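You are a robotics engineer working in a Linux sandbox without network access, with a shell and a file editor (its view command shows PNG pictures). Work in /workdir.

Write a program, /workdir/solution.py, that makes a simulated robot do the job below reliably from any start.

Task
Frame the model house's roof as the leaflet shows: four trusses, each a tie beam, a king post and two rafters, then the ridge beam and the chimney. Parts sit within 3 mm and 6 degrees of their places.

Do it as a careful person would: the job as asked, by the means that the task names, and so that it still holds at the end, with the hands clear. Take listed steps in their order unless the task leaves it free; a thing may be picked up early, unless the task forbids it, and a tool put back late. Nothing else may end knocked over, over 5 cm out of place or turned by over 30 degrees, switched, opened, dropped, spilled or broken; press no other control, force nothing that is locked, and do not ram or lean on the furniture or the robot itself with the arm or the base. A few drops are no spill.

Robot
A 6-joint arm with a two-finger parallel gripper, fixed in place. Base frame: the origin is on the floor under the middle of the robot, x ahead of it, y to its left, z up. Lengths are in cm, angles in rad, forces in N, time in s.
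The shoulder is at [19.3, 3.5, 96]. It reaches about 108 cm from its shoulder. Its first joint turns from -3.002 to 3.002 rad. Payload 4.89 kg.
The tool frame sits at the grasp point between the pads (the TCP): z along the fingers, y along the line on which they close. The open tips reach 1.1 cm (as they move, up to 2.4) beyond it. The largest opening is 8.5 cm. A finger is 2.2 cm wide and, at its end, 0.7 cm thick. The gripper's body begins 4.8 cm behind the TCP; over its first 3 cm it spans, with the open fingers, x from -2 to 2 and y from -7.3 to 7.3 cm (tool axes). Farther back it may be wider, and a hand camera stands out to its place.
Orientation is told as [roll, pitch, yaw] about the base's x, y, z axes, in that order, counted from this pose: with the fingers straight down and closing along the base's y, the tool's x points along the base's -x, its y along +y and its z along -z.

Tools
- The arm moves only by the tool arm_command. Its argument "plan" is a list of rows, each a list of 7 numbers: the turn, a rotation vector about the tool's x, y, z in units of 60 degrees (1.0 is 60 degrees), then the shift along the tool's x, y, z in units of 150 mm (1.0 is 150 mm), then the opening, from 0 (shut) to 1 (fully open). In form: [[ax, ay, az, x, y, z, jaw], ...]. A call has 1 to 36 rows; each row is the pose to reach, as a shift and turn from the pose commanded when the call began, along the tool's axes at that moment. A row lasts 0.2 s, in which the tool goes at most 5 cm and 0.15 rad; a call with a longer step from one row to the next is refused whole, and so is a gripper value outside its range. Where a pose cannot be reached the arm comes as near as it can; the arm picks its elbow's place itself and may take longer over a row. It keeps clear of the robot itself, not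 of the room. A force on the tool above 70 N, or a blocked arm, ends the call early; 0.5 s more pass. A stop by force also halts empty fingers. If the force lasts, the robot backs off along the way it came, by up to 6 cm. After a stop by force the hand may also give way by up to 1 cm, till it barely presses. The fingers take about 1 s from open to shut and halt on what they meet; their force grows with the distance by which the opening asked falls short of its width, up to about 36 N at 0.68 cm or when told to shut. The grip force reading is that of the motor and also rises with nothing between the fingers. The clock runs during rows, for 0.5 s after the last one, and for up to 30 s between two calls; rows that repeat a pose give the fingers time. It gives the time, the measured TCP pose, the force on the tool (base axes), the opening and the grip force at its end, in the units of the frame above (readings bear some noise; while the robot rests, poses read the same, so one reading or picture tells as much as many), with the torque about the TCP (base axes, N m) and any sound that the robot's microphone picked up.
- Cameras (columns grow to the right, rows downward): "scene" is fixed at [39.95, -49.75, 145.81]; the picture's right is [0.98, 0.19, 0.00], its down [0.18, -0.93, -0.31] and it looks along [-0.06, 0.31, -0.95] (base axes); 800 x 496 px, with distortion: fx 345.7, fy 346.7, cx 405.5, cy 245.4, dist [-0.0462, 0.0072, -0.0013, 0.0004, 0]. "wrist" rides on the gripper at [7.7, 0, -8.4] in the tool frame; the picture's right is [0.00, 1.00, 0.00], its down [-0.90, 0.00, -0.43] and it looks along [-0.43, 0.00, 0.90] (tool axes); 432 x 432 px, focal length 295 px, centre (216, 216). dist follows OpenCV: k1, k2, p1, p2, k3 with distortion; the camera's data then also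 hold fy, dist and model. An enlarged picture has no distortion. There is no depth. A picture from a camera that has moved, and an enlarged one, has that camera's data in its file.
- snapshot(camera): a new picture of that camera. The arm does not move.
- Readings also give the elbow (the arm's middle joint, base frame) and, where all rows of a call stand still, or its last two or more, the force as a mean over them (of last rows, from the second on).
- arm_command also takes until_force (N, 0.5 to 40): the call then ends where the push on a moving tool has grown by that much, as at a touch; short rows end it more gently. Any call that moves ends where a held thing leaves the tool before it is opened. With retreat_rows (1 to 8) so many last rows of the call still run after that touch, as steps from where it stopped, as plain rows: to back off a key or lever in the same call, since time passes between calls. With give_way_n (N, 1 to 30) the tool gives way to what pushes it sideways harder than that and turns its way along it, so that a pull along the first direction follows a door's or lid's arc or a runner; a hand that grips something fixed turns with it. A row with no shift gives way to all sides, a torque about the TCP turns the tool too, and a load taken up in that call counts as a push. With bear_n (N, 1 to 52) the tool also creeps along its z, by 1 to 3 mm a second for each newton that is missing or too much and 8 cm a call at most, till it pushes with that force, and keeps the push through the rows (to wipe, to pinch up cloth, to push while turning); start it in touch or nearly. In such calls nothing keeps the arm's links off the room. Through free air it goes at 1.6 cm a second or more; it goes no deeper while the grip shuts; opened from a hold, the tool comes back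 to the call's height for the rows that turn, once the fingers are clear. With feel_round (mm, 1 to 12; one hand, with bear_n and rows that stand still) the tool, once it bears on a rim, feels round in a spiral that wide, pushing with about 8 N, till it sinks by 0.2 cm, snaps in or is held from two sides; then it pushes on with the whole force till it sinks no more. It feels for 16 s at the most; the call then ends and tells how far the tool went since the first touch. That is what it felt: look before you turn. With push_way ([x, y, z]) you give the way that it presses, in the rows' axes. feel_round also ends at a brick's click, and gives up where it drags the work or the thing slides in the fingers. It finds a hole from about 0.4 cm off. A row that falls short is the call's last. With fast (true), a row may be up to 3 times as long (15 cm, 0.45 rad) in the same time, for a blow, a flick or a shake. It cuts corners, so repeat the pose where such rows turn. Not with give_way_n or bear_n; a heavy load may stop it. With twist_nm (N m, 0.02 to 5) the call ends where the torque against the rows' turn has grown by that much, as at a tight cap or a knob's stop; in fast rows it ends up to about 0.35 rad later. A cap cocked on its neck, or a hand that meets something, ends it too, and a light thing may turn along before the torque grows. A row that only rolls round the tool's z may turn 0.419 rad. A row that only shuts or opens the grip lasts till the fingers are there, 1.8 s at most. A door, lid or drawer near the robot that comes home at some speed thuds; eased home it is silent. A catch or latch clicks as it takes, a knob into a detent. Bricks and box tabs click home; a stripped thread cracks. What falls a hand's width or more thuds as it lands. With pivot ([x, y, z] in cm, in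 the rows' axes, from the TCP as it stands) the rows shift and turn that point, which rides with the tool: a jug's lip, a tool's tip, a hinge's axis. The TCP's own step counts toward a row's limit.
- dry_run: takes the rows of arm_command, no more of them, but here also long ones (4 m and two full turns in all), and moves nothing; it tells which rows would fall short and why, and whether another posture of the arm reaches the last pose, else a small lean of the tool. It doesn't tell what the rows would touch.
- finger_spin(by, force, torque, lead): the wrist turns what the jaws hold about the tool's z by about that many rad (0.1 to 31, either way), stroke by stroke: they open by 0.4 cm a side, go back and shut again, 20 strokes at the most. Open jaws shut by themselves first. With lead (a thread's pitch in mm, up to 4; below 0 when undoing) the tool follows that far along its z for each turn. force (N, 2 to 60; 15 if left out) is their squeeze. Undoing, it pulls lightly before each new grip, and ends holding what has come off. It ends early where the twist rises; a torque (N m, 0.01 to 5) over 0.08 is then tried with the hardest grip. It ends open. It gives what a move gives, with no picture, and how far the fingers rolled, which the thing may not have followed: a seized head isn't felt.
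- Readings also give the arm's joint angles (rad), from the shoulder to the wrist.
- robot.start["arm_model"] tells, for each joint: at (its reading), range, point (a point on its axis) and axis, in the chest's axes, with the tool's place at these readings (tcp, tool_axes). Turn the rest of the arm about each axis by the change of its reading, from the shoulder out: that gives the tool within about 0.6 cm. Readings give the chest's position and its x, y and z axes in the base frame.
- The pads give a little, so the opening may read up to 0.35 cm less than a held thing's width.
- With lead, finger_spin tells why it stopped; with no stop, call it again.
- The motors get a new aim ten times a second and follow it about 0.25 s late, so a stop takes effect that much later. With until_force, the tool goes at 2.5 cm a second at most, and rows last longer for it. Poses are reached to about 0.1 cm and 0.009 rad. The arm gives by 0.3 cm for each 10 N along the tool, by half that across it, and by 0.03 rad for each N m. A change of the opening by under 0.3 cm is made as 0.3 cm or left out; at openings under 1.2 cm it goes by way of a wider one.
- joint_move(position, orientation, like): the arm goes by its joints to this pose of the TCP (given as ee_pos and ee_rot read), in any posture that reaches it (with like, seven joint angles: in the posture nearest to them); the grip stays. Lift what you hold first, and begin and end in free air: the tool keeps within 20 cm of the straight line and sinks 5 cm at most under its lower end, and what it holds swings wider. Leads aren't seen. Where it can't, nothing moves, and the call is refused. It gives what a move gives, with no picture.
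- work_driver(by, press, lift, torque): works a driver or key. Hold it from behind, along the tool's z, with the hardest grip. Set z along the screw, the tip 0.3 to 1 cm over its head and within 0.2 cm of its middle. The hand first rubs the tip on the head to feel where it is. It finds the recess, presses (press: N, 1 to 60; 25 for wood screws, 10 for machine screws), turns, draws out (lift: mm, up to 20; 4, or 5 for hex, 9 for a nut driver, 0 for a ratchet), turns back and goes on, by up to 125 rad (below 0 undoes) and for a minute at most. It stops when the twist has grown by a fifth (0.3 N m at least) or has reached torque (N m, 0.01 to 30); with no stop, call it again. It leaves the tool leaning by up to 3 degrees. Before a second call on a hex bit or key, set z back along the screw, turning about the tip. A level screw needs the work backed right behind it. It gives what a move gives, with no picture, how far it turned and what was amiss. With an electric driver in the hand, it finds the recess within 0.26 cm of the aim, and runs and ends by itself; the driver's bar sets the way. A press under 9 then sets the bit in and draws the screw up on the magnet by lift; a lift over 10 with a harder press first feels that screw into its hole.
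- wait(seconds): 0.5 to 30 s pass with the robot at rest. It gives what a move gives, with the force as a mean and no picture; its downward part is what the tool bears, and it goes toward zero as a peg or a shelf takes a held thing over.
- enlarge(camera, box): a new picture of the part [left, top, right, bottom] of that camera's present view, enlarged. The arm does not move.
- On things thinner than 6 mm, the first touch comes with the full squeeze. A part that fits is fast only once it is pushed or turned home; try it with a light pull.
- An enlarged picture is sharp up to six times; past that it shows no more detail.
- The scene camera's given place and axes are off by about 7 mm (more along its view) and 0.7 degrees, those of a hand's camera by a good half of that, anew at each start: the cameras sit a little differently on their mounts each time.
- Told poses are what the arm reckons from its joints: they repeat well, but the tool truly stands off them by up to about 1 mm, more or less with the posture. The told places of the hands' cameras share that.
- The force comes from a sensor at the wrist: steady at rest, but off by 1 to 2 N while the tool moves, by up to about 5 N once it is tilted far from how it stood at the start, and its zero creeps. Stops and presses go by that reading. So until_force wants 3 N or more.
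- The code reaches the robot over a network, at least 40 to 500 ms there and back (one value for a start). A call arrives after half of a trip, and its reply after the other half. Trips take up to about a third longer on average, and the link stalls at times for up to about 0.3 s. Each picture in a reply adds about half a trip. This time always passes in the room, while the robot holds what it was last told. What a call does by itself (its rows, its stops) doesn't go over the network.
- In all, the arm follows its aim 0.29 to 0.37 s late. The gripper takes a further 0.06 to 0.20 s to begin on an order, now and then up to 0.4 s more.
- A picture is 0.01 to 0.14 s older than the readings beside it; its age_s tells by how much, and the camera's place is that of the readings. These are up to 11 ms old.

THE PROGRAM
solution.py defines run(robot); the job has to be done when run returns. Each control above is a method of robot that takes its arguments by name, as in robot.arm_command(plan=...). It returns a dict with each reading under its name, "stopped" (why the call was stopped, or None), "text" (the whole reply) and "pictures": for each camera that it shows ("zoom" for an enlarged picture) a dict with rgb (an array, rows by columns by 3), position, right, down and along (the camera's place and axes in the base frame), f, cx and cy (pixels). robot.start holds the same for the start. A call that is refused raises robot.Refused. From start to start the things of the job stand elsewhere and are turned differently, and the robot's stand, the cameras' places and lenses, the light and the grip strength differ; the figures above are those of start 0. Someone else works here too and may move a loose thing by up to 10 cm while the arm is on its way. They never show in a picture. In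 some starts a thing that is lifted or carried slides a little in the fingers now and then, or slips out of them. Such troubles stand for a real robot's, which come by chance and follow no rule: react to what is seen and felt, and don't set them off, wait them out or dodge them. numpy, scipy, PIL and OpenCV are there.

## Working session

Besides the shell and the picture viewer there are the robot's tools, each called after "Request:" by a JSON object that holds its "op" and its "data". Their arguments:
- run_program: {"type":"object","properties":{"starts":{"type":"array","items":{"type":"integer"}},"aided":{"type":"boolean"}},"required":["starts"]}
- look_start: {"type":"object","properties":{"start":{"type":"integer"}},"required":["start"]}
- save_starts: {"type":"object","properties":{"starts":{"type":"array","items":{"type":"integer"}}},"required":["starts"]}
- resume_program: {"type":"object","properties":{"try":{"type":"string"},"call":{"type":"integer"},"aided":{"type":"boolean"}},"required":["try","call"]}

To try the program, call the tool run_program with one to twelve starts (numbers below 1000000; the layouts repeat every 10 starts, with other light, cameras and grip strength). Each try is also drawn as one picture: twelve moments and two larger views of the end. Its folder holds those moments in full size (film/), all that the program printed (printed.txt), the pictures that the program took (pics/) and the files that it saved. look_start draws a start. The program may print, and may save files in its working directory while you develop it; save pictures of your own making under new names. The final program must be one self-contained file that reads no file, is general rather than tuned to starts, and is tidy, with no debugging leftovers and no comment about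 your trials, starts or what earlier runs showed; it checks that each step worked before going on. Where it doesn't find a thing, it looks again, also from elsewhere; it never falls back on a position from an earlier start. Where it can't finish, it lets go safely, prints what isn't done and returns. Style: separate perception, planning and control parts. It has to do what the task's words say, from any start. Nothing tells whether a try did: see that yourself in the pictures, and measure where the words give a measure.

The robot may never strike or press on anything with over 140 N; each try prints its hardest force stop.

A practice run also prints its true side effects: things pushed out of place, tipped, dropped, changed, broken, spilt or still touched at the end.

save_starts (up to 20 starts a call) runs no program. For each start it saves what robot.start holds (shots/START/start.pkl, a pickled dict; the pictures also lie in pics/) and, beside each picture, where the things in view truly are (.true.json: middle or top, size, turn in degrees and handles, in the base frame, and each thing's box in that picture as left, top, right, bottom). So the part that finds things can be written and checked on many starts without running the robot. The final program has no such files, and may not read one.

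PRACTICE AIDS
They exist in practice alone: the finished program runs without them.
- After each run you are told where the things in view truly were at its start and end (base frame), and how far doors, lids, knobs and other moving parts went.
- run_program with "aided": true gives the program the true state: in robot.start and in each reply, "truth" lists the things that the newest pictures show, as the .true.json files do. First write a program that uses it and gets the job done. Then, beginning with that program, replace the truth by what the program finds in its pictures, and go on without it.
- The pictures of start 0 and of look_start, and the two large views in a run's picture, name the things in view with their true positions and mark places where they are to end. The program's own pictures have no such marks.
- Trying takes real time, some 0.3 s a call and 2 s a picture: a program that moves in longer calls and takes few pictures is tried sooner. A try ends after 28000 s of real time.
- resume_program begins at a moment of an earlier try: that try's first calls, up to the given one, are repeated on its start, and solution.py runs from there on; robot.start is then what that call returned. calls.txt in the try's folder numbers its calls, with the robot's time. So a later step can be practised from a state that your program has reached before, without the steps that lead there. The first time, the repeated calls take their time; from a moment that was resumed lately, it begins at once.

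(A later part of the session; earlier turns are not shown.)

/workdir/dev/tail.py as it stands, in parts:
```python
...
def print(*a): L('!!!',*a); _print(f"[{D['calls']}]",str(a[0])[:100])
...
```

```bash
cd /workdir && cut -c1-170 runs/036_start81/log.txt | grep -v 'press\|grip' | head -50; awk 'length>120{print FILENAME": "FNR": "length}' src/*.py | tr '\n' ' '
```

```text
[455 t=1305] !!! shoved [ 16.86 -10.1    0.  ][ 0.   0.  12.1]
[455 t=1305] --- checkpoint 455 built 12
[455 t=1305]  route rafter [42.2 69.3 78.6] inf [] 4.1s
[455 t=1305]  route rafter [41.5 64.7 75.3] inf [] 0.4s
[455 t=1305]  route rafter [19.8 61.2 75.2] inf [] 0.4s
[455 t=1305]  route rafter [40.7 43.4 74.7] inf [] 2.1s
[455 t=1305]  route rafter [42.2 69.3 78.6] 15.2 [(1.4, 2.2, None, 'lean 56 camz 0.83'), (1.4, 3.0, 'house', 'lean 30 camz 0.50')] 3.8s
[455 t=1305] TAKE rafter [42.23 69.29 78.59][-176.3   84.9   49.2] tip [-1.9  0.   1.6] lean 65 camz -0.91
[458 t=1328]   follow pic 0 rafter True 0.95 False [42.38 69.5  78.63][-179.    87.8   46.5] moved [-0.03 -0.04 -0.26][ 0.  -2.8  0.3]
[461 t=1338] PUT None
[464 t=1357]   sight pic 1 load 0.93 slid [-0.04 -0.11] -0.5  off  [0.01 0.15 3.03] [0.4 0.5 0.5]
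[468 t=1363]   sight pic 2 load 0.94 slid [ 0.04 -0.04] -0.1  off  [ 0.01  0.04 -0.08] [-0.   0.1 -0.1]
[471 t=1370]   follow pic 3 rafter True 0.96 False [68.73 20.86 75.08][ -0.2 -26.4  78.4] moved [-0.09 -0.01 -0.04][-0.2 -0.6 -0. ]
[471 t=1370] --- checkpoint 471 built 12
[471 t=1370]  route rafter [68.7 20.9 75.1] 7.0 [(1.4, 3.0, 'house', 'lean 30 camz 0.50')] 0.2s
[471 t=1370] TAKE rafter [68.73 20.86 75.08][ -0.2 -26.4  78.4] tip [-0.4  0.  -0.4] lean 4 camz 0.06
[474 t=1380]   follow pic 4 rafter True 0.95 False [68.72 20.87 75.11][ -0.3 -26.4  78.5] moved [0.02 0.01 0.03][-0.1  0.1  0. ]
[477 t=1389] PUT rafter 1 on the far side
[488 t=1413]   examine pic 9 house True 0.81 True [60.87 47.84 73.98][ -0.   -0.  139.8] moved [ 4.17  3.96 -0.01][  0.   -0.  -11.8]
[488 t=1413] !!! Trying again: the house may have moved.
[488 t=1413]  route rafter [ 54.4  44.5 102.4] 2.7 [(1.4, 0.0, 'house', 'lean 30 camz 0.49')] 0.1s
[488 t=1413] PUT rafter 1 on the far side
[490 t=1418]   sight pic 10 load 0.96 slid [0. 0.] -0.1 house 0.90 [-0.02  0.02] off  [ 0.49 -0.02  9.61] [-0.  -0.1  0.1]
[493 t=1424]   sight pic 11 load 0.97 slid [-0.01  0.01] -0.1 house 0.85 [0.   0.02] off  [ 0.02 -0.04  1.67] [-0.1 -0.3 -0. ]
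[496 t=1430]   sight pic 12 load 0.97 slid [-0.01  0.01] -0.1 house 0.93 [ 0.   -0.01] off  [ 0.04 -0.01 -0.09] [ 0.  -0.1  0. ]
[499 t=1437]   follow pic 13 rafter True 0.96 False [62.41 58.34 83.13][ -0.   -1.1 140. ] moved [-0.03  0.01  0.02][-0.1 -0.9  0. ]
[499 t=1437] ENTER rafter 1 on the far side True [ 0.   -0.03 -0.06][-0.  -1.1  0.3]
[499 t=1437] --- checkpoint 499 built 13
[499 t=1437]  route rafter [41.5 64.7 75.3] 16.2 [(1.6, 2.4, 'holder', 'lean 60 camz -0.87'), (1.4, 3.0, 'holder', 'lean 0 camz -0.00'), (1.4, 3.0, 'house', 'lean 45 camz
[499 t=1437]  route rafter [19.8 61.2 75.2] 17.0 [(1.6, 2.4, 'holder', 'lean 60 camz -0.87'), (1.4, 3.0, 'holder', 'lean 0 camz -0.00'), (1.4, 3.0, 'house', 'lean 45 camz
[499 t=1437]  route rafter [40.7 43.4 74.7] inf [] 3.8s
[499 t=1437] TAKE rafter [41.52 64.68 75.26][ 89.6  -0.3 103.3] tip [ 3.7 -0.2 -1.8] lean 30 camz 0.50
[502 t=1455]   follow pic 14 rafter True 0.86 False [41.57 64.68 75.23][ 90.1   0.4 103.5] moved [-0.01 -0.04  0.04][ 0.5  0.1 -0.7]
[505 t=1464] PUT holder
[508 t=1477]   sight pic 15 load 0.94 slid [-0.02  0.07] -0.1 holder 0.99 [-0.   -0.04] off  [-0.04  0.03  5.01] [ 0.2  0.4 -0.1]
[511 t=1482]   sight pic 16 load 0.96 slid [0. 0.] 0.2 holder 0.89 [-0.02 -0.01] off  [0.02 0.02 2.49] [ 0.1 -0.2 -0. ]
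[515 t=1489]   sight pic 17 load 0.98 slid [-0.04  0.02] 0.1 holder 0.96 [ 0.02 -0.03] off  [-0.04  0.01  0.07] [-0.3  0.1 -0.1]
[518 t=1496]   follow pic 18 rafter True 0.90 False [42.47 72.17 78.72][ 27.5 -87.7 107.7] moved [ 0.01 -0.01  0.03][ 0.   0.2 -1.3]
[518 t=1496] --- checkpoint 518 built 13
[518 t=1496]  route rafter [42.5 72.2 78.7] 11.5 [(1.4, 3.0, 'holder', 'lean 0 camz -0.00'), (1.4, 3.0, 'house', 'lean 45 camz 0.71')] 0.6s
[518 t=1496] TAKE rafter [42.47 72.17 78.72][ 27.5 -87.7 107.7] tip [ 0.   0.  -0.9] lean 2 camz 0.04
[521 t=1507]   follow pic 19 rafter True 0.96 False [42.3  72.02 78.72][  5.8 -87.9 130.1] moved [-0.    0.23 -0.02][0.6 0.  0.9]
[524 t=1516] PUT holder
[527 t=1527]   sight pic 20 load 0.96 slid [-0.08  0.04] 0.3 holder 0.93 [-0.04  0.08] off  [-0.04 -0.02  4.88] [ 0.3 -0.2  0. ]
[530 t=1532]   sight pic 21 load 0.96 slid [0.01 0.01] 0.0 holder 0.95 [-0.05  0.01] off  [ 0.02 -0.09  2.55] [-0.1 -0.   0. ]
[534 t=1539]   sight pic 22 load 0.97 slid [ 0.01 -0.01] 0.2 holder 0.98 [ 0.   -0.01] off  [ 0.04  0.01 -0.04] [-0.1 -0.4  0. ]
[537 t=1545]   follow pic 23 rafter True 0.96 False [45.05 69.41 78.71][  2.1 -87.3 -46.4] moved [-0.01  0.02  0.06][ 0.2  0.5 -0. ]
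[537 t=1545] --- checkpoint 537 built 13
[537 t=1545]  route rafter [45.  69.4 78.7] 7.9 [(1.4, 3.0, 'house', 'lean 45 camz 0.71')] 0.2s
[537 t=1545] TAKE rafter [45.05 69.41 78.71][  2.1 -87.3 -46.4] tip [-1.   0.  -0.8] lean 42 camz -0.67
src/10_geometry.py: 191: 123 src/20_kit.py: 43: 121 src/20_kit.py: 79: 126 src/20_kit.py: 80: 126 src/20_kit.py: 161: 121 src/20_kit.py: 170: 130 src/20_kit.py: 194: 125 src/30_fit.py: 80: 127 src/30_fit.py: 120: 123 src/30_fit.py: 134: 123 src/30_fit.py: 175: 125 src/30_fit.py: 181: 127 src/32_find.py: 47: 121 src/32_find.py: 102: 127 src/32_find.py: 164: 125 src/32_find.py: 167: 124 src/32_find.py: 176: 132 src/33_beams.py: 35: 131 src/33_beams.py: 67: 138 src/33_beams.py: 69: 137 src/34_scene.py: 19: 123 src/34_scene.py: 47: 127 src/34_scene.py: 145: 126 src/34_scene.py: 159: 128 src/34_scene.py: 180: 134 src/34_scene.py: 195: 122 src/34_scene.py: 203: 133 src/34_scene.py: 215: 122 src/34_scene.py: 252: 127 src/34_scene.py: 253: 135 src/34_scene.py: 261: 135 src/34_scene.py: 356: 132 src/34_scene.py: 370: 121 src/34_scene.py: 384: 121 src/34_scene.py: 395: 126 src/40_motion.py: 133: 124 src/40_motion.py: 150: 139 src/50_plan.py: 48: 121 src/50_plan.py: 54: 129 src/50_plan.py: 129: 123 src/50_plan.py: 140: 128 src/50_plan.py: 190: 124 src/50_plan.py: 193: 126 src/50_plan.py: 202: 128 src/50_plan.py: 218: 123 src/50_plan.py: 237: 122 src/50_plan.py: 238: 133 src/50_plan.py: 251: 125 src/50_plan.py: 284: 126 src/50_plan.py: 291: 131 src/50_plan.py: 296: 130 src/50_plan.py: 308: 136 src/50_plan.py: 314: 127 src/50_plan.py: 338: 122 src/50_plan.py: 344: 136 src/50_plan.py: 353: 127 src/50_plan.py: 357: 122 src/50_plan.py: 359: 127 src/50_plan.py: 360: 123 src/60_control.py: 25: 128 src/60_control.py: 92: 122 src/70_survey.py: 72: 129 src/70_survey.py: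 79: 123 src/70_survey.py: 109: 129 src/70_survey.py: 113: 130 src/70_survey.py: 121: 124 src/80_job.py: 149: 128 src/80_job.py: 159: 123 
```

```bash
cd /workdir && cp -r src dev/src_036 && cat > dev/wrap.py <<'E'
import glob, io, tokenize, ast
LIM=120
def wrap_file(f):
    while True:
        text=open(f).read(); lines=text.split('\n')
        toks=list(tokenize.generate_tokens(io.StringIO(text).readline))
        stack=[]; cands={}
        for i,t in enumerate(toks):
            r,c=t.start
            if stack and i and toks[i-1].end[0]==r and len(lines[r-1])>LIM:
                prev=toks[i-1]
                pen=None
                if t.type==tokenize.NAME and t.string=='for': pen=-3
                elif t.type==tokenize.NAME and t.string in('if','else','and','or'): pen=2
                elif prev.string==',' and t.string not in ')]}' and t.type not in (tokenize.NL,): pen=0
                elif t.string in ('@','+') and prev.string not in '(,[': pen=5
                if pen is not None:
                    ind=stack[-1]
                    head=lines[r-1][:c].rstrip(); tail=' '*ind+lines[r-1][c:]
                    if len(head)<=LIM and len(tail)<=LIM and head.strip():
                        cands.setdefault(r,[]).append((10*len(stack)+pen-c/60+(len(tail.strip())<12)*3,head,tail))
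            if t.type==tokenize.OP and t.string in '([{': stack.append(t.end[1])
            elif t.type==tokenize.OP and t.string in ')]}': stack.pop()
        if not cands: return
        r=min(cands); _,h,t=min(cands[r]); print(f[4:6],r,'\n'+h+'\n'+t)
        lines[r-1:r]=[h,t]; new='\n'.join(lines)
        assert ast.dump(ast.parse(new))==ast.dump(ast.parse(text))
        open(f,'w').write(new)
for f in sorted(glob.glob('src/*.py')): wrap_file(f)
E
python3 dev/wrap.py; echo ---- LEFT; awk 'length>120{print FILENAME": "FNR": "$0}' src/*.py
```

```text
10 191 
        near = ((to_balls ** 2).sum(1) - reach ** 2 < self.balls[:, 3] ** 2) & (reach - self.balls[:,
                                                                                                   3] < length[:, None])
20 43 
    rims = [rim for s in (1, -1)
            for rim in (round_hole(-WALL_X, 0.7 * s, s, 0.31), round_hole(WALL_X, 0.7 * s, s, 0.31),
20 80 
    pins = [dowel(x, (i - 1.5) * POST_PITCH, z, z + 0.6, 0.2) for i in range(4)
            for x, z in ((-3.4, RACK_PLATE), (3.95, 4.2))]
20 82 
    return Shape([box(-5.03, 5.9, -9.5, 9.5, 0, RACK_PLATE), box(3.16, 4.75, -9.5, 9.5, RACK_PLATE, 4.2)], pins,
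                 spacing=0.37)
20 164 
                for n, (y, post) in enumerate(zip(TRUSS_Y, posts), 1)]
               for side, name in ((-1, "chimney's"), (1, "far"))]
20 174 
STANDING = {"rafter": [turn(Y, -s * np.pi / 2) @ shift(s * RAFTER_END, 0, -s * (RAFTER_TOP - RAFTER_BLOCK / 2))
                       for s in (1, -1)],
20 199 
        return frame(np.cross(b - a, X), b - a,
                     (a + b) / 2), np.array([x, radius, np.linalg.norm(b - a) / 2 + 0.7 * radius])
30 80 
            if len(which) and (np.linalg.norm(np.cross(unit(points[which] - eye), to_body),
                                              axis=1) < body.shape.radius).any():
30 121 
            return sum(cv2.remap(layer, (zoom * (line + side * along[:, None])).astype(np.float32), None,
                                 cv2.INTER_LINEAR,
30 136 
        self.miss = span[best[1]] + np.clip((before - after) / np.minimum(before - 2 * here + after, -1e-9) / 2, -0.5,
                                            0.5)
30 178 
            slope = np.column_stack([trace.across,
                                     -(trace.across * seen[:, :2]).sum(1) / seen[:, 2]]) * trace.scale[:, None]
30 185 
            J, slots = np.hstack(J), np.r_[first_view + 3 * views.index(view) + np.arange(3),
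                                           first_lens + np.arange(6), slots]
32 47 
    likely = np.array([(1 + (((colours - mean) / spread) ** 2).sum(-1) / 8) ** -5.5
                       for mean, spread in PAINTS.values()])
32 103 
                warped = cv2.warpPerspective(layers, plane, (int(nx), int(ny)),
                                             flags=cv2.INTER_NEAREST | cv2.WARP_INVERSE_MAP)
32 166 
    rolls = {"rafter": np.arange(0, 360, 22.5), "post": np.arange(0, 180, 22.5),
             "chimney": (0, 45, 90, 135)}.get(kind, (0,))
32 170 
    return np.vstack([yaws @ (turn(Y, pitch) @ turn(X, roll * DEG) @ level)[:3, :3] for pitch in pitches
                      for roll in rolls])
32 180 
        levels = np.round([(shape.centre[2] - shape.corners[:, 2].min()
                            + RACK_PLATE * (kind == "post")) / volume.cell]).astype(int)
33 35 
        found.append(ends[((ends > low) & (ends < high)).all((1, 2)) & (np.linalg.norm(ends[:, 1] - ends[:, 0],
                                                                                       axis=1) < length)])
33 68 
        T = best(T @ shift((first + last) / 2, 0, 0) @ turn(X, roll) @ shift(0, half[1], half[2])
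                 for roll in np.arange(0, 360, 15) * DEG)
33 71 
        body = Body(kind, best(T @ shift(x, 0, 0) @ twin for x in np.arange(-play, play, 0.3)
                               for twin in (np.eye(4), LOOKALIKES[kind])))
34 19 
SLIDES = [(np.eye(4), FROM_NEAR)] + [(turn(Y, angle), (0.25, 0.25, 0.15, 0.1))
                                     for angle in np.linspace(-0.3, 0.3, 16)] + [
34 48 
    near = [b for b in others if b is not body
            and np.linalg.norm(b.middle - body.middle) < b.shape.radius + body.shape.radius]
34 147 
            flat = Body(body.kind,
                        shift(*body.middle[:2], floor + height) @ turn(unit(axis), np.arcsin(np.linalg.norm(axis)))
34 198 
            fit({body: spread}, views, others,
                reaches or (2.5,) * (LOOKS[kind][2] >= 1) + FROM_AFAR + FROM_NEAR, drift=0)
34 207 
        found = [self.best_of(kind, poses, views, FREE if any_way else FLAT, others)
                 for _, poses in itertools.islice(groups, count)]
34 220 
                if merit > max(BORNE_OUT, found[0][1] - 0.15) and clearance(body,
                                                                            fresh) > 1.0 and self.missing(kind) > 0:
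34 258 
        for rival, merit in self.candidates(body.kind, views, middle - radius, middle + radius,
                                            body.kind in PARTS, others, 3):
34 260 
            if merit > max(body.merit + 0.03,
                           BORNE_OUT) and np.abs(rival.middle - body.middle).max() < radius - body.shape.radius / 2:
34 269 
        rival, merit = self.best_of(part.kind, poses, views, FREE, [b for b in self.bodies if b is not part],
                                    (0.45, 0.45) + FROM_NEAR)
34 365 
            found.append((good - 0.6 * total + bonus / 2 - 0.1 * angle - 0.03 * distance,
                          (good + bonus) / (total + 0.06), rider.T))
34 380 
        groups = guesses(views, "house", [], (*ground.min(0)[:2], height - 45),
                         (*ground.max(0)[:2], height - 12), False)
34 395 
        lens.table_colour = table_colour(sorted(wide,
                                                key=lambda view: np.linalg.norm(view.T[:3, 3] - house.middle))[:6])
34 407 
        self.bounds = np.minimum(eyes.min(0) - 16, house.middle[:2] - 50), np.maximum(eyes.max(0) + 16,
                                                                                      house.middle[:2] + 50)
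40 133 
        self.wall = next((inv(body.T)[0] - (0, 0, 0, LEAFLET_DEPTH + 1) for body in bodies if body.kind == "leaflet"),
                         None)
40 151 
            room = min(room, -(corners @ self.wall[:3]).max() - self.wall[3],
                       -(joints @ self.wall[:3]).max() - self.wall[3] - LINK_RADIUS)
50 48 
            held = pad[np.all([shape.depth(apply(tips, pad + s * (width / 2 - 0.03) * Y)) < 0 for s in (1, -1)],
                              axis=0)]
50 55 
            if np.abs(points[between, 1]).max() > width / 2 + 0.04 or hand_distance(points, round(width + 0.3, 2),
                                                                                    1) < 0 or any(
50 131 
        return sum(((np.linalg.norm(tools[:, :3, 3] - T[:3, 3],
                                    axis=1) < 2.0) & (np.abs(tools[:, :3, 1] @ T[:3, 1]) > 0.9)
50 143 
            shown = 1 - np.any([body.shape.hides(body.T, middle + 40 * way, points) for body in blockers] or [0],
                               axis=0).mean()
50 197 
            turned = turn(Z, eighth * np.pi / 4) @ inv(frame(np.cross(face[:3], (1, 2, 3)),
                                                             -face[:3])) @ shift(-shape.centre)
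50 207 
        holds, hulls = np.array([grasp.T for grasp in grasps]), np.array([np.resize(grasp.hull, (size, 3))
                                                                          for grasp in grasps])
50 224 
        carrying = space.least_room([shift(0, 0, rise) @ T for rise in (0.0, 1.0, 2.2, station.depth + LIFT)],
                                    grasp.width)
50 244 
        strays = Space(self.kinematics, [body for body in self.scene.loose_parts() if body is not part],
                       self.scene.table)
50 246 
        goals = [goal for goal in goals
                 if min(strays.load_room(part.shape, shift(0, 0, rise) @ goal.T) for rise in (0, 2, 4)) > 0.1]
50 260 
        tolls = np.array([station.cost + RETURN_COST * sum(alike(station.T, T) for T in part.stays)
                          for station in stations])
50 294 
            others = Space(self.kinematics, [body for body in self.scene.loose_parts() if body is not part],
                           self.scene.table)
50 307 
            return any(space.load_room(part.shape, shift(0, 0, rise) @ part.T, self.scene.table) < -0.25
                       for rise in range(1, 15))
50 320 
                    if place not in covering and not any(below in off for _,
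                                                         below in place.joints) and frees([built[p] for p in rest]):
50 357 
                if space.load_room(part.shape, station.T,
                                   self.scene.table) < least or self.inland(part.middle + length * way) < inland:
50 371 
            top = eye - Z * min(part.shape.meet(k, apply(back, eye), -back[:3, 2])
                                for k in range(part.shape.block_count))
50 374 
                T = shift(top) @ turn(Z, yaw * DEG) @ DOWN @ turn(Y, lean * DEG) @ shift(1.1 * np.sign(lean), 0,
                                                                                         -fingertip(0))
50 376 
                touches.append((np.linalg.norm(top - part.middle) + 0.03 * abs(lean) + 4 * self.has_failed(T[None])[0],
                                T))
60 25 
    effort = np.cumsum([0] + [max(np.divide(apart(A, B), (ROW_SHIFT, ROW_TURN))) + 1e-9
                              for A, B in zip(poses[:-1], poses[1:])])
70 72 
        views = list(self.tour(self.planner.viewpoints(points, count, distance, self.arm.aim, self.gap, subject, taken),
                               points))
70 80 
        return self.look_round(np.vstack([body.corners for body in (house, *self.scene.built.values())]),
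                               count, 36, house)
70 115 
        while len(views) < 5 and (not views or body.kind in LOOKALIKES and not body.bearer
                                  and body.conviction < FAIR_CONVICTION):
80 149 
            near = arm.feel(shift(station.berth + (station.depth + 1.3) * Z) @ T,
                            shift(0, 0, station.depth + 0.5) @ T, force=5)
---- LEFT
src/34_scene.py: 162:         self.load, part.T, part.rides, part.bearer, part.examined, part.views = part, kept @ inv(grasp.T), True, None, False, []
src/34_scene.py: 183:             return good[RIM] - 0.35 * total[RIM] - 0.65 * (total[CORNER] - good[CORNER]), good.sum() > BORNE_OUT * total.sum(), body.T
src/50_plan.py: 194:         """The ways in which a part can be laid on a free stretch of the table; one that fits no socket may stand on end."""
src/50_plan.py: 302:         """The built parts that have to come off before one that fell among them can be taken or dragged out, the topmost first."""
src/50_plan.py: 327:         """From where to look at a station first: so high that the load would clear its support even if that had been moved."""
src/50_plan.py: 351:         """Shifts along which a part could be drawn over what it lies on, those first after which most grasps reach it."""
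src/50_plan.py: 367:         """For a part that no grasp reaches: a tool pose with the shut fingertips on top of it, and the shift that frees it."""
src/60_control.py: 93:         """Goes straight from target to target in short rows until something resists; tells whether it got to the last."""
src/70_survey.py: 111:         """Has a close look at a thing, from more sides while it is in doubt which way round it is; tells whether it is there."""
src/70_survey.py: 124:         """Sees where the house stands and, unless a load is in the way, whether all that was built still sits in its place.
src/80_job.py: 160:         Tells the tool pose that would then set it down, whether the tool got low enough, and the push and the twist on it.
```

```bash
cd /workdir && cp dev/src_036/*.py src/ && cat src/50_plan.py
```

```text
# ======================================================================================================
# Planning: grasps, and routes by which a part gets to its place
# ======================================================================================================

HOVER, LIFT = 6.5, 3.0
HOP_COST, RETURN_COST = 2.0, 3.0
PLAYS = (1.6, 0.8)
ARRIVING, LEAVING = range(2)
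BAR = unit((FOOT_KNEE - HEAD_KNEE, 0, -RAFTER_RISE))
BAR_MIDDLE, BAR_DEPTH = np.array([(FOOT_KNEE + HEAD_KNEE) / 2, 0, 0]), RAFTER_BLOCK * np.cos(RAFTER_SLOPE)
BLOCK_MIDDLES = [(s * (RAFTER_END - 1), 0, -s * (RAFTER_TOP - RAFTER_BLOCK / 2)) for s in (1, -1)]
# Where the pads can take a part: (point, closing direction, width).
GRIPS = {"tie": [((x, 0, 0), axis, 1.4) for x in (-7.5, -4.5, -1.7, 1.7, 4.5, 7.5) for axis in (Y, Z)],
         "ridge": [((x, 0, 0), axis, width) for x in (-6, -2, 2, 6) for axis, width in ((Y, 1.5), (Z, RIDGE_HEIGHT))],
         "post": [((0, 0, 7.6), X, 1.48), ((0, 0, 7.6), Y, 1.4), ((0, 0, 4.5), Y, 1.4)],
         "chimney": [((0, 0, z), axis, width) for z in (6, 8, 10) for axis, width in ((X, 2.76), (Y, 3.56))]
         + [((0, 0, 12.2), X, 3.2), ((0, 0, 12.2), Y, 4.0)],
         "rafter": [(BAR_MIDDLE + along * BAR, axis, width) for along in (-1.6, 0, 1.6)
                    for axis, width in ((Y, 1.4), (np.cross(BAR, Y), BAR_DEPTH))]
         + [(middle, axis, width) for middle in BLOCK_MIDDLES for axis, width in ((Y, 1.4), (Z, RAFTER_BLOCK))]}


def alike(A, B):
    distance, angle = apart(A, B)
    return distance < 1.5 and angle < 0.3


class Grasp:
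    """The tool's pose in a part's frame, the width between the pads, and what speaks against it."""

    def __init__(self, T, width, cost=0.0):
        self.T, self.width, self.cost = T, width, cost
        self.hull = apply(T, hand_hull(round(width + PLAYS[1], 2)))


@functools.lru_cache(None)
def grasps_of(kind):
    """All grasps that have enough of a part between the pads and leave the rest of it clear of the hand."""
    shape, found = SHAPES[kind], []
    pad = np.array([(x, 0, -z) for x in np.arange(-1, 1.1, 0.2) for z in np.arange(0.1, 3.8, 0.2)])
    for (point, closing, width), side in itertools.product(GRIPS[kind], (1, -1)):
        across = frame(side * closing, unit(np.cross(closing, Y if abs(closing[1]) < 0.5 else X)), point)
        width = round(width, 2)
        for angle, depth in itertools.product(np.arange(0, 360, 15), (2.0, 1.2, 0.5, 0.2, -0.05, -0.4, -0.9)):
            tips = across @ turn(Y, angle * DEG) @ shift(0, 0, depth)
            held = pad[np.all([shape.depth(apply(tips, pad + s * (width / 2 - 0.03) * Y)) < 0 for s in (1, -1)], axis=0)]
            area, T = 0.04 * len(held), tips @ shift(0, 0, -fingertip(width))
            if area < 1.05:
                continue
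            points = apply(inv(T), shape.surface)
            between = (np.abs(points[:, 0]) < 1.1) & (points[:, 2] < fingertip(width))
            if np.abs(points[between, 1]).max() > width / 2 + 0.04 or hand_distance(points, round(width + 0.3, 2), 1) < 0 or any(
                    hand_distance(points + back * Z, round(width + PLAYS[1], 2), 1) < 0 for back in (1.5, 3, 4.5)):
                continue
            lever = np.linalg.norm(apply(tips, held.mean(0)) - shape.centre)
            unseen = (points[:, 0] - 7.7 - 0.15 * (points[:, 2] + 8.4)).max() > 0
            end_on, deep = max(0, points[:, 2].max() - 9), max(0, -held[:, 2].mean() - 1.5)
            found.append(Grasp(T, width, 1.6 / min(area, 4.5) + 0.1 * lever + 0.3 * unseen + 0.2 * end_on + 0.3 * deep))
    return found


class Station:
    """A pose in which a part can be set down, in its support's frame.

    The part sits in the support by the depth. Once let go, it shifts by the sag, in its own frame.
    """

    def __init__(self, local, support=None, depth=0.0, cost=0.0, place=None, sag=np.eye(4)):
        self.local, self.support, self.depth, self.cost, self.place, self.sag = local, support, depth, cost, place, sag

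    @property
    def T(self):
        return self.local if self.support is None else self.support.T @ self.local

    @property
    def settled(self):
        return Station(self.T @ self.sag, depth=self.depth)

    @property
    def berth(self):
        return self.support.T[:3, :3] @ self.place.berth if self.place else np.zeros(3)


class Hop:
    """One carry: the grasp, the openings for taking and for leaving the part, and where it goes."""

    def __init__(self, grasp, to_take, to_leave, station):
        self.grasp, self.to_take, self.to_leave, self.station = grasp, to_take, to_leave, station


class Planner:
    """Chooses viewpoints, grasps and resting places from what the scene holds."""

    def __init__(self, kinematics, lens, scene):
        self.kinematics, self.lens, self.scene = kinematics, lens, scene
        self.failed = []

    def space(self, *without):
        bodies = [body for body in self.scene.bodies + self.scene.lost if body not in without]
        return Space(self.kinematics, bodies, self.scene.table)

    def way(self, A, B, gap):
        """Legs that lead the hand and its load from A to B; None if there are none."""
        space = self.space()
        space.kinematics = self.kinematics.setting_out(A)
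        return space.way(A, B, gap, self.scene.load)

    def overhead(self, bearing, outward, sideways, height):
        """A pose with the fingers down and the camera looking away from the robot."""
        position = apply(shift(*self.kinematics.base[:2], 0) @ turn(Z, bearing), (outward, sideways, height))
        return shift(position) @ turn(Z, self.kinematics.bearing(position)) @ DOWN

    def survey(self, start, gap, stagger):
        """Poses over the table around the house, row by row from the corner that is nearest to the start."""
        house, space, rows = self.scene.house.middle, self.space(), []
        bearing, reach = self.kinematics.bearing(house), np.linalg.norm((house - self.kinematics.base)[:2])
        side = 1 if self.kinematics.bearing(start[:3, 3]) < bearing else -1
        for row, outward in enumerate(reach + np.array((-20, -2, 16)) + 9 * stagger):
            for sideways in (np.arange(-48, 49, 24) + 16 * stagger * (-1) ** row) * side * (-1) ** row:
                poses = (self.overhead(bearing, share * outward, share * sideways, self.scene.table + 32)
                         for share in (1.0, 0.94, 0.88, 0.82, 1.15))
                rows += itertools.islice((T for T in poses if space.room(T, gap, self.scene.load) > 2.5), 1)
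        return rows

    def has_failed(self, tools):
        """For each of some tool poses, how often one much like it has led to a setback."""
        return sum(((np.linalg.norm(tools[:, :3, 3] - T[:3, 3], axis=1) < 2.0) & (np.abs(tools[:, :3, 1] @ T[:3, 1]) > 0.9)
                    & (tools[:, :3, 2] @ T[:3, 2] > 0.9) for T in self.failed), np.zeros(len(tools)))

    def viewpoints(self, points, count, distance, start, gap, subject=None, taken=()):
        """Tool poses that show some points from different sides, in the upper half of the picture."""
        middle, space, points = (points.min(0) + points.max(0)) / 2, self.space(), scattered(points, 16)
        blockers = [body for body in self.scene.bodies if subject is None or subject not in (body, body.bearer)]
        sight = self.lens.seat[:3, :3] @ unit((0, -0.27, 1))
        bearing, options = self.kinematics.bearing(middle), []
        for tilt, around in [(0, 0), *itertools.product((20, 38), range(0, 360, 45))]:
            way = apply(turn(Z, bearing + around * DEG) @ turn(Y, tilt * DEG), Z)
            shown = 1 - np.any([body.shape.hides(body.T, middle + 40 * way, points) for body in blockers] or [0], axis=0).mean()
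            for yaw in (0, -70, 70):
                level = turn(Z, bearing + yaw * DEG) @ DOWN
                axis = np.cross(level[:3, :3] @ sight, -way)
                turned = turn(unit(axis), np.arcsin(np.linalg.norm(axis))) @ level
                for farther in (1.0, 1.25, 1.5):
                    T = shift(middle + farther * distance * way - apply(turned, self.lens.seat[:3, 3])) @ turned
                    if space.room(T, gap, self.scene.load) > 2.5 and not self.has_failed(T[None])[0]:
                        options.append((T, way, (0.1 + shown) / farther ** 0.5))
                        break
        chosen, ways = [], [unit(view.T[:3, 3] - middle) for view in taken]

        def worth(option):
            T, way, shown = option
            novelty = min([np.linalg.norm(way - other) for other in ways] + [0.8]) if ways else way[2] - 0.2
            return shown ** 2 * novelty - 0.06 * apart(T, ([start] + chosen)[-1])[1]

        while options and len(chosen) < count:
            T, way, _ = max(options, key=worth)
            chosen, ways = chosen + [T], ways + [way]
        return chosen

    def sockets(self, kind, space):
        """The ways in which a part can be stood in an empty square socket."""
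        floors = [(holder, shift(0, 0, HOLDER_TOP - SOCKET_DEPTH), 0.0) for holder in self.scene.of_kind("holder")]
        floors.append((self.scene.house, shift(SOCKET_X, 0, SOCKET_TOP - SOCKET_DEPTH), 3.0))
        for (support, floor, cost), quarter, end in itertools.product(floors, range(4), range(len(STANDING[kind]))):
            standing, lean = STANDING[kind][end], LEANS.get((kind, support.kind), (0, 0))[end]
            station = Station(floor @ turn(Z, quarter * np.pi / 2) @ standing, support, SOCKET_DEPTH, cost,
                              sag=inv(standing) @ turn(Y, lean) @ standing)
            rim = (support.T @ floor)[2, 3] + SOCKET_DEPTH
            if all(space.load_room(SHAPES[kind], shift(0, 0, rise) @ station.T, rim + 0.2) > 0.6 for rise in (0, 2, 4)):
                yield station

    def inland(self, points):
        """How far points lie within the stretch of the table that is known to be there."""
        return -(points[..., :2] @ self.scene.ground.equations[:, :2].T + self.scene.ground.equations[:, 2]).max(-1)

    def free_spots(self, space, count=3):
        """Points on the table, well within reach, that are farthest from all things."""
        low, high = self.scene.ground.min_bound, self.scene.ground.max_bound
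        grid = np.array(list(itertools.product(np.arange(low[0], high[0], 1.5), np.arange(low[1], high[1], 1.5))))
        strain = np.maximum(np.abs(np.linalg.norm(grid - self.kinematics.base[:2], axis=1) - 65) - 15, 0)
        room = np.minimum(cKDTree(space.coarse[:, :2]).query(grid)[0], self.inland(grid) + 2) - 0.2 * strain
        for _ in range(count):
            spot = grid[room.argmax()]
            room[np.linalg.norm(grid - spot, axis=1) < 10] = -np.inf
            yield spot

    def lying_places(self, kind, space):
        """The ways in which a part can be laid on a free stretch of the table; one that fits no socket may stand on end."""
        shape, faces = SHAPES[kind], resting_faces(kind, 0.2 if STANDING[kind] else 0.05)
        for spot, face, eighth in itertools.product(self.free_spots(space), faces, range(8)):
            turned = turn(Z, eighth * np.pi / 4) @ inv(frame(np.cross(face[:3], (1, 2, 3)), -face[:3])) @ shift(-shape.centre)
            height = -apply(turned, shape.corners)[:, 2].min()
            T = shift(*spot, self.scene.table + height) @ turned
            if space.load_room(shape, T, self.scene.table) > 1.5:
                yield Station(T, cost=max(1.0, 0.4 * height))

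    def estimates(self, stations, grasps):
        """For each station and grasp, what speaks against the two as far as can be told without looking at the room."""
        size, found = max(len(grasp.hull) for grasp in grasps), []
        holds, hulls = np.array([grasp.T for grasp in grasps]), np.array([np.resize(grasp.hull, (size, 3)) for grasp in grasps])
        for station in stations:
            tools, lowest = station.T @ holds, (hulls @ station.T[2, :3]).min(1) + station.T[2, 3]
            lean = np.arccos(np.clip(-tools[:, 2, 2], -1, 1))
            camera_below = np.maximum(-tools[:, 2, 0], 0)
            if station.support:
                camera_below = 2 * camera_below + 60 * np.maximum(camera_below - 0.86, 0)
            found.append(np.where((lean < 80 * DEG) & (lowest > self.scene.table + 0.16),
                                  0.8 * lean ** 2 + 0.8 * camera_below + 4 * self.has_failed(tools), np.inf))
        return found

    def rate(self, space, station, grasp):
        """What the lack of room costs at a station, and the opening with which the hand comes or goes."""
        T, best = station.T @ grasp.T, (np.inf, None)
        if space.hand_room(T, round(grasp.width + PLAYS[1], 2)) < 0.04:
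            return best
        carrying = space.least_room([shift(0, 0, rise) @ T for rise in (0.0, 1.0, 2.2, station.depth + LIFT)], grasp.width)
        for play in PLAYS if carrying > (0.3 if station.place else 0.1) else ():
            gap = round(grasp.width + play, 2)
            room = min(carrying, play / 2, space.least_room(
                [shift(0, 0, 0.3) @ T] + [T @ shift(0, 0, -back) for back in (1.2, 2.6, 4.5)], gap))
            if room > 0.05 and space.hand_room(T @ shift(0, 0, -HOVER), gap) > 0.7:
                best = min(best, (0.4 / (room + 0.1), gap))
            if room >= 0.5:
                break
        return best

    def route(self, part, places, held=None, by_table=False, without=()):
        """The cheapest hops that take a part to one of the places, or onto the table if there are none; and their cost.

        The part rests in the scene, or it is held by the given grasp. The room at a station is only looked
        into once a route would lead through it.
        """
        space = self.space(part, *without)
        goals = [Station(T, self.scene.house, place.depth, 0.0, place) for place in places for T in place.poses]
        strays = Space(self.kinematics, [body for body in self.scene.loose_parts() if body is not part], self.scene.table)
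        goals = [goal for goal in goals if min(strays.load_room(part.shape, shift(0, 0, rise) @ goal.T) for rise in (0, 2, 4)) > 0.1]
        sockets = [socket for socket in self.sockets(part.kind, space) if held or not alike(socket.T, part.T)]
        lying = list(self.lying_places(part.kind, space)) if by_table or not places else []
        stations = [Station(part.T), *goals, *sockets, *lying]
        sides = stations, [station.settled for station in stations]
        grasps = grasps_of(part.kind) + [held] * (held is not None)
        plain = np.array([self.estimates(side, grasps) for side in sides])
        cost, opening = plain + 0.55, np.full(plain.shape, np.nan)
        cost[ARRIVING, 0] = np.inf
        if held:
            cost[LEAVING, 0], cost[LEAVING, 0, -1], opening[LEAVING, 0] = np.inf, 0.0, 0.0
            cost[LEAVING, 1:, -1] = np.inf
        fees = np.array([grasp.cost for grasp in grasps]) + HOP_COST
        tolls = np.array([station.cost + RETURN_COST * sum(alike(station.T, T) for T in part.stays) for station in stations])
        is_goal = np.array([station in (goals if places else lying) for station in stations])
        for _ in range(1500):
            value = np.where(is_goal, 0.0, np.inf)
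            for _ in range(4):
                arriving = cost[ARRIVING] + value[:, None]
                leaving = cost[LEAVING] + arriving.min(0) + fees
                value = np.where(is_goal, 0.0, leaving.min(1) + tolls)
            if not np.isfinite(value[0]):
                break
            here, hops, rated = 0, [], True
            while not is_goal[here] and rated:
                ranked = [g for g in np.argsort(leaving[here])[:8] if np.isfinite(leaving[here, g])]
                g, there = ranked[0], arriving[:, ranked[0]].argmin()
                hops.append(Hop(grasps[g], opening[LEAVING, here, g], opening[ARRIVING, there, g], stations[there]))
                rated = not np.isnan(hops[-1].to_take + hops[-1].to_leave)
                for k in () if rated else ranked:
                    for side, s in ((LEAVING, here), (ARRIVING, arriving[:, k].argmin())):
                        if np.isnan(opening[side, s, k]) and np.isfinite(cost[LEAVING, here, k]):
                            lack, gap = self.rate(space, sides[side][s], grasps[k])
                            cost[side, s, k], opening[side, s, k] = plain[side, s, k] + lack, gap or 0.0
                here = there
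            if rated:
                return hops, value[0]
        return None, np.inf

    def queue(self, kind, latest):
        """The loose parts of a kind with what speaks against taking each, in the order in which to try them.

        What lies on top goes first, and then what lies nearest to the house.
        """
        house, found = self.scene.house, []
        for part in [part for part in self.scene.loose_parts() if part.kind == kind]:
            others = Space(self.kinematics, [body for body in self.scene.loose_parts() if body is not part], self.scene.table)
            covered = any(others.load_room(part.shape, shift(0, 0, rise) @ part.T) < -0.25 for rise in (0.8, 1.8, 3.0))
            distance = np.linalg.norm((part.middle - house.middle)[:2]) - 30 * (part.middle[2] - self.scene.table > 1.0)
            found.append((10 * covered - 5 * (part is latest), distance, part))
        return [(part, toll) for toll, _, part in sorted(found, key=lambda entry: entry[:2])]

    def in_the_way(self, part):
        """The built parts that have to come off before one that fell among them can be taken or dragged out, the topmost first."""
        built = self.scene.built

        def covers(body):
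            space = Space(self.kinematics, [body], self.scene.table)
            return any(space.load_room(part.shape, shift(0, 0, rise) @ part.T, self.scene.table) < -0.25 for rise in range(1, 15))

        places = [place for step in STEPS for place in sorted(step, key=lambda place: -np.linalg.norm(
            apply(self.scene.house.T, place.T[:3, 3]) - part.middle)) if place in built]
        covering = [place for place in places if covers(built[place])]
        for frees in (lambda off: self.route(part, (), without=off)[0], lambda off: self.drag(part, off)):
            if not covering and frees(()):
                return []
            off = list(places)
            if frees(list(built.values())):
                for place in places:
                    rest = [other for other in off if other is not place]
                    if place not in covering and not any(below in off for _, below in place.joints) and frees([built[p] for p in rest]):
                        off = rest
                return [built[place] for place in reversed(off) if not self.scene.bears(place)]
        return []

    def lookout(self, station, gap):
        """From where to look at a station first: so high that the load would clear its support even if that had been moved."""
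        load, space = self.scene.load, self.space()
        T = station.T @ inv(load.T)
        near = shift(station.berth + (station.depth + LIFT) * Z) @ T
        if station.support is None:
            return near
        top = max(body.corners[:, 2].max() for body in self.scene.bodies if station.support in (body, body.bearer))
        lowest = apply(near, np.vstack([hand_hull(gap), load.corners]))[:, 2].min()
        high = self.kinematics.raised(near, max(0.0, top + 1 - lowest))
        return high if high is not None and space.room(high, gap, load) > 0.3 else near

    def over_free_table(self, gap):
        """A tool pose that holds the load as low-lying as can be, a little above a free stretch of the table."""
        load, space, options = self.scene.load, self.space(), []
        for spot, yaw, lean in itertools.product(self.free_spots(space), range(0, 360, 45), range(-60, 61, 15)):
            turned = turn(Z, yaw * DEG) @ DOWN @ turn(Y, lean * DEG)
            middle = apply(turned, load.middle)
            height = middle[2] - apply(turned, np.vstack([hand_hull(gap), load.corners]))[:, 2].min()
            T = shift((*spot, self.scene.table + height + 5) - middle) @ turned
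            room = space.room(shift(0, 0, -3) @ T, gap, load)
            options.append((height + 0.01 * abs(lean) + 5 * max(0, 1.5 - room) + 4 * self.has_failed(T[None])[0], T))
        return min(options, key=lambda option: option[0])[1]

    def slides(self, part, space):
        """Shifts along which a part could be drawn over what it lies on, those first after which most grasps reach it."""
        least, found = min(space.load_room(part.shape, part.T, self.scene.table), 0.2) - 0.2, []
        inland, grasps = min(self.inland(part.middle), 0) - 0.5, grasps_of(part.kind)[::3]
        for way in rings(0, 0, [(1, 0)], 12):
            for length in range(1, 13):
                station = Station(shift(length * way) @ part.T)
                if space.load_room(part.shape, station.T, self.scene.table) < least or self.inland(part.middle + length * way) < inland:
                    break
                if length % 3 == 0:
                    likely = np.flatnonzero(np.isfinite(self.estimates([station], grasps)[0]))
                    reaching = sum(np.isfinite(self.rate(space, station, grasps[k])[0]) for k in likely)
                    found.append((np.sqrt(reaching) - 0.05 * length, length * way))
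        return [travel for _, travel in sorted(found, key=lambda pair: -pair[0])]

    def drag(self, part, without=()):
        """For a part that no grasp reaches: a tool pose with the shut fingertips on top of it, and the shift that frees it."""
        space, back, touches = self.space(part, *without), inv(part.T), []
        for point in np.unique([point for point, _, _ in GRIPS[part.kind]], axis=0):
            eye = apply(part.T, point) + 30 * Z
            top = eye - Z * min(part.shape.meet(k, apply(back, eye), -back[:3, 2]) for k in range(part.shape.block_count))
            for yaw, lean in itertools.product(range(0, 360, 30), (0, 15, -15, 30, -30, 45)):
                T = shift(top) @ turn(Z, yaw * DEG) @ DOWN @ turn(Y, lean * DEG) @ shift(1.1 * np.sign(lean), 0, -fingertip(0))
                touches.append((np.linalg.norm(top - part.middle) + 0.03 * abs(lean) + 4 * self.has_failed(T[None])[0], T))
        touches = [T for _, T in sorted(touches, key=lambda touch: touch[0])
                   if space.least_room([shift(0, 0, rise) @ T for rise in (0, 2, 5)], 0.0) > 0.3]
        for travel, T in itertools.product(self.slides(part, space) if touches else (), touches):
            if space.least_room(straight(T, shift(travel) @ T, 1.5), 0.0) > 0.3:
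                return T, travel
        return None
```

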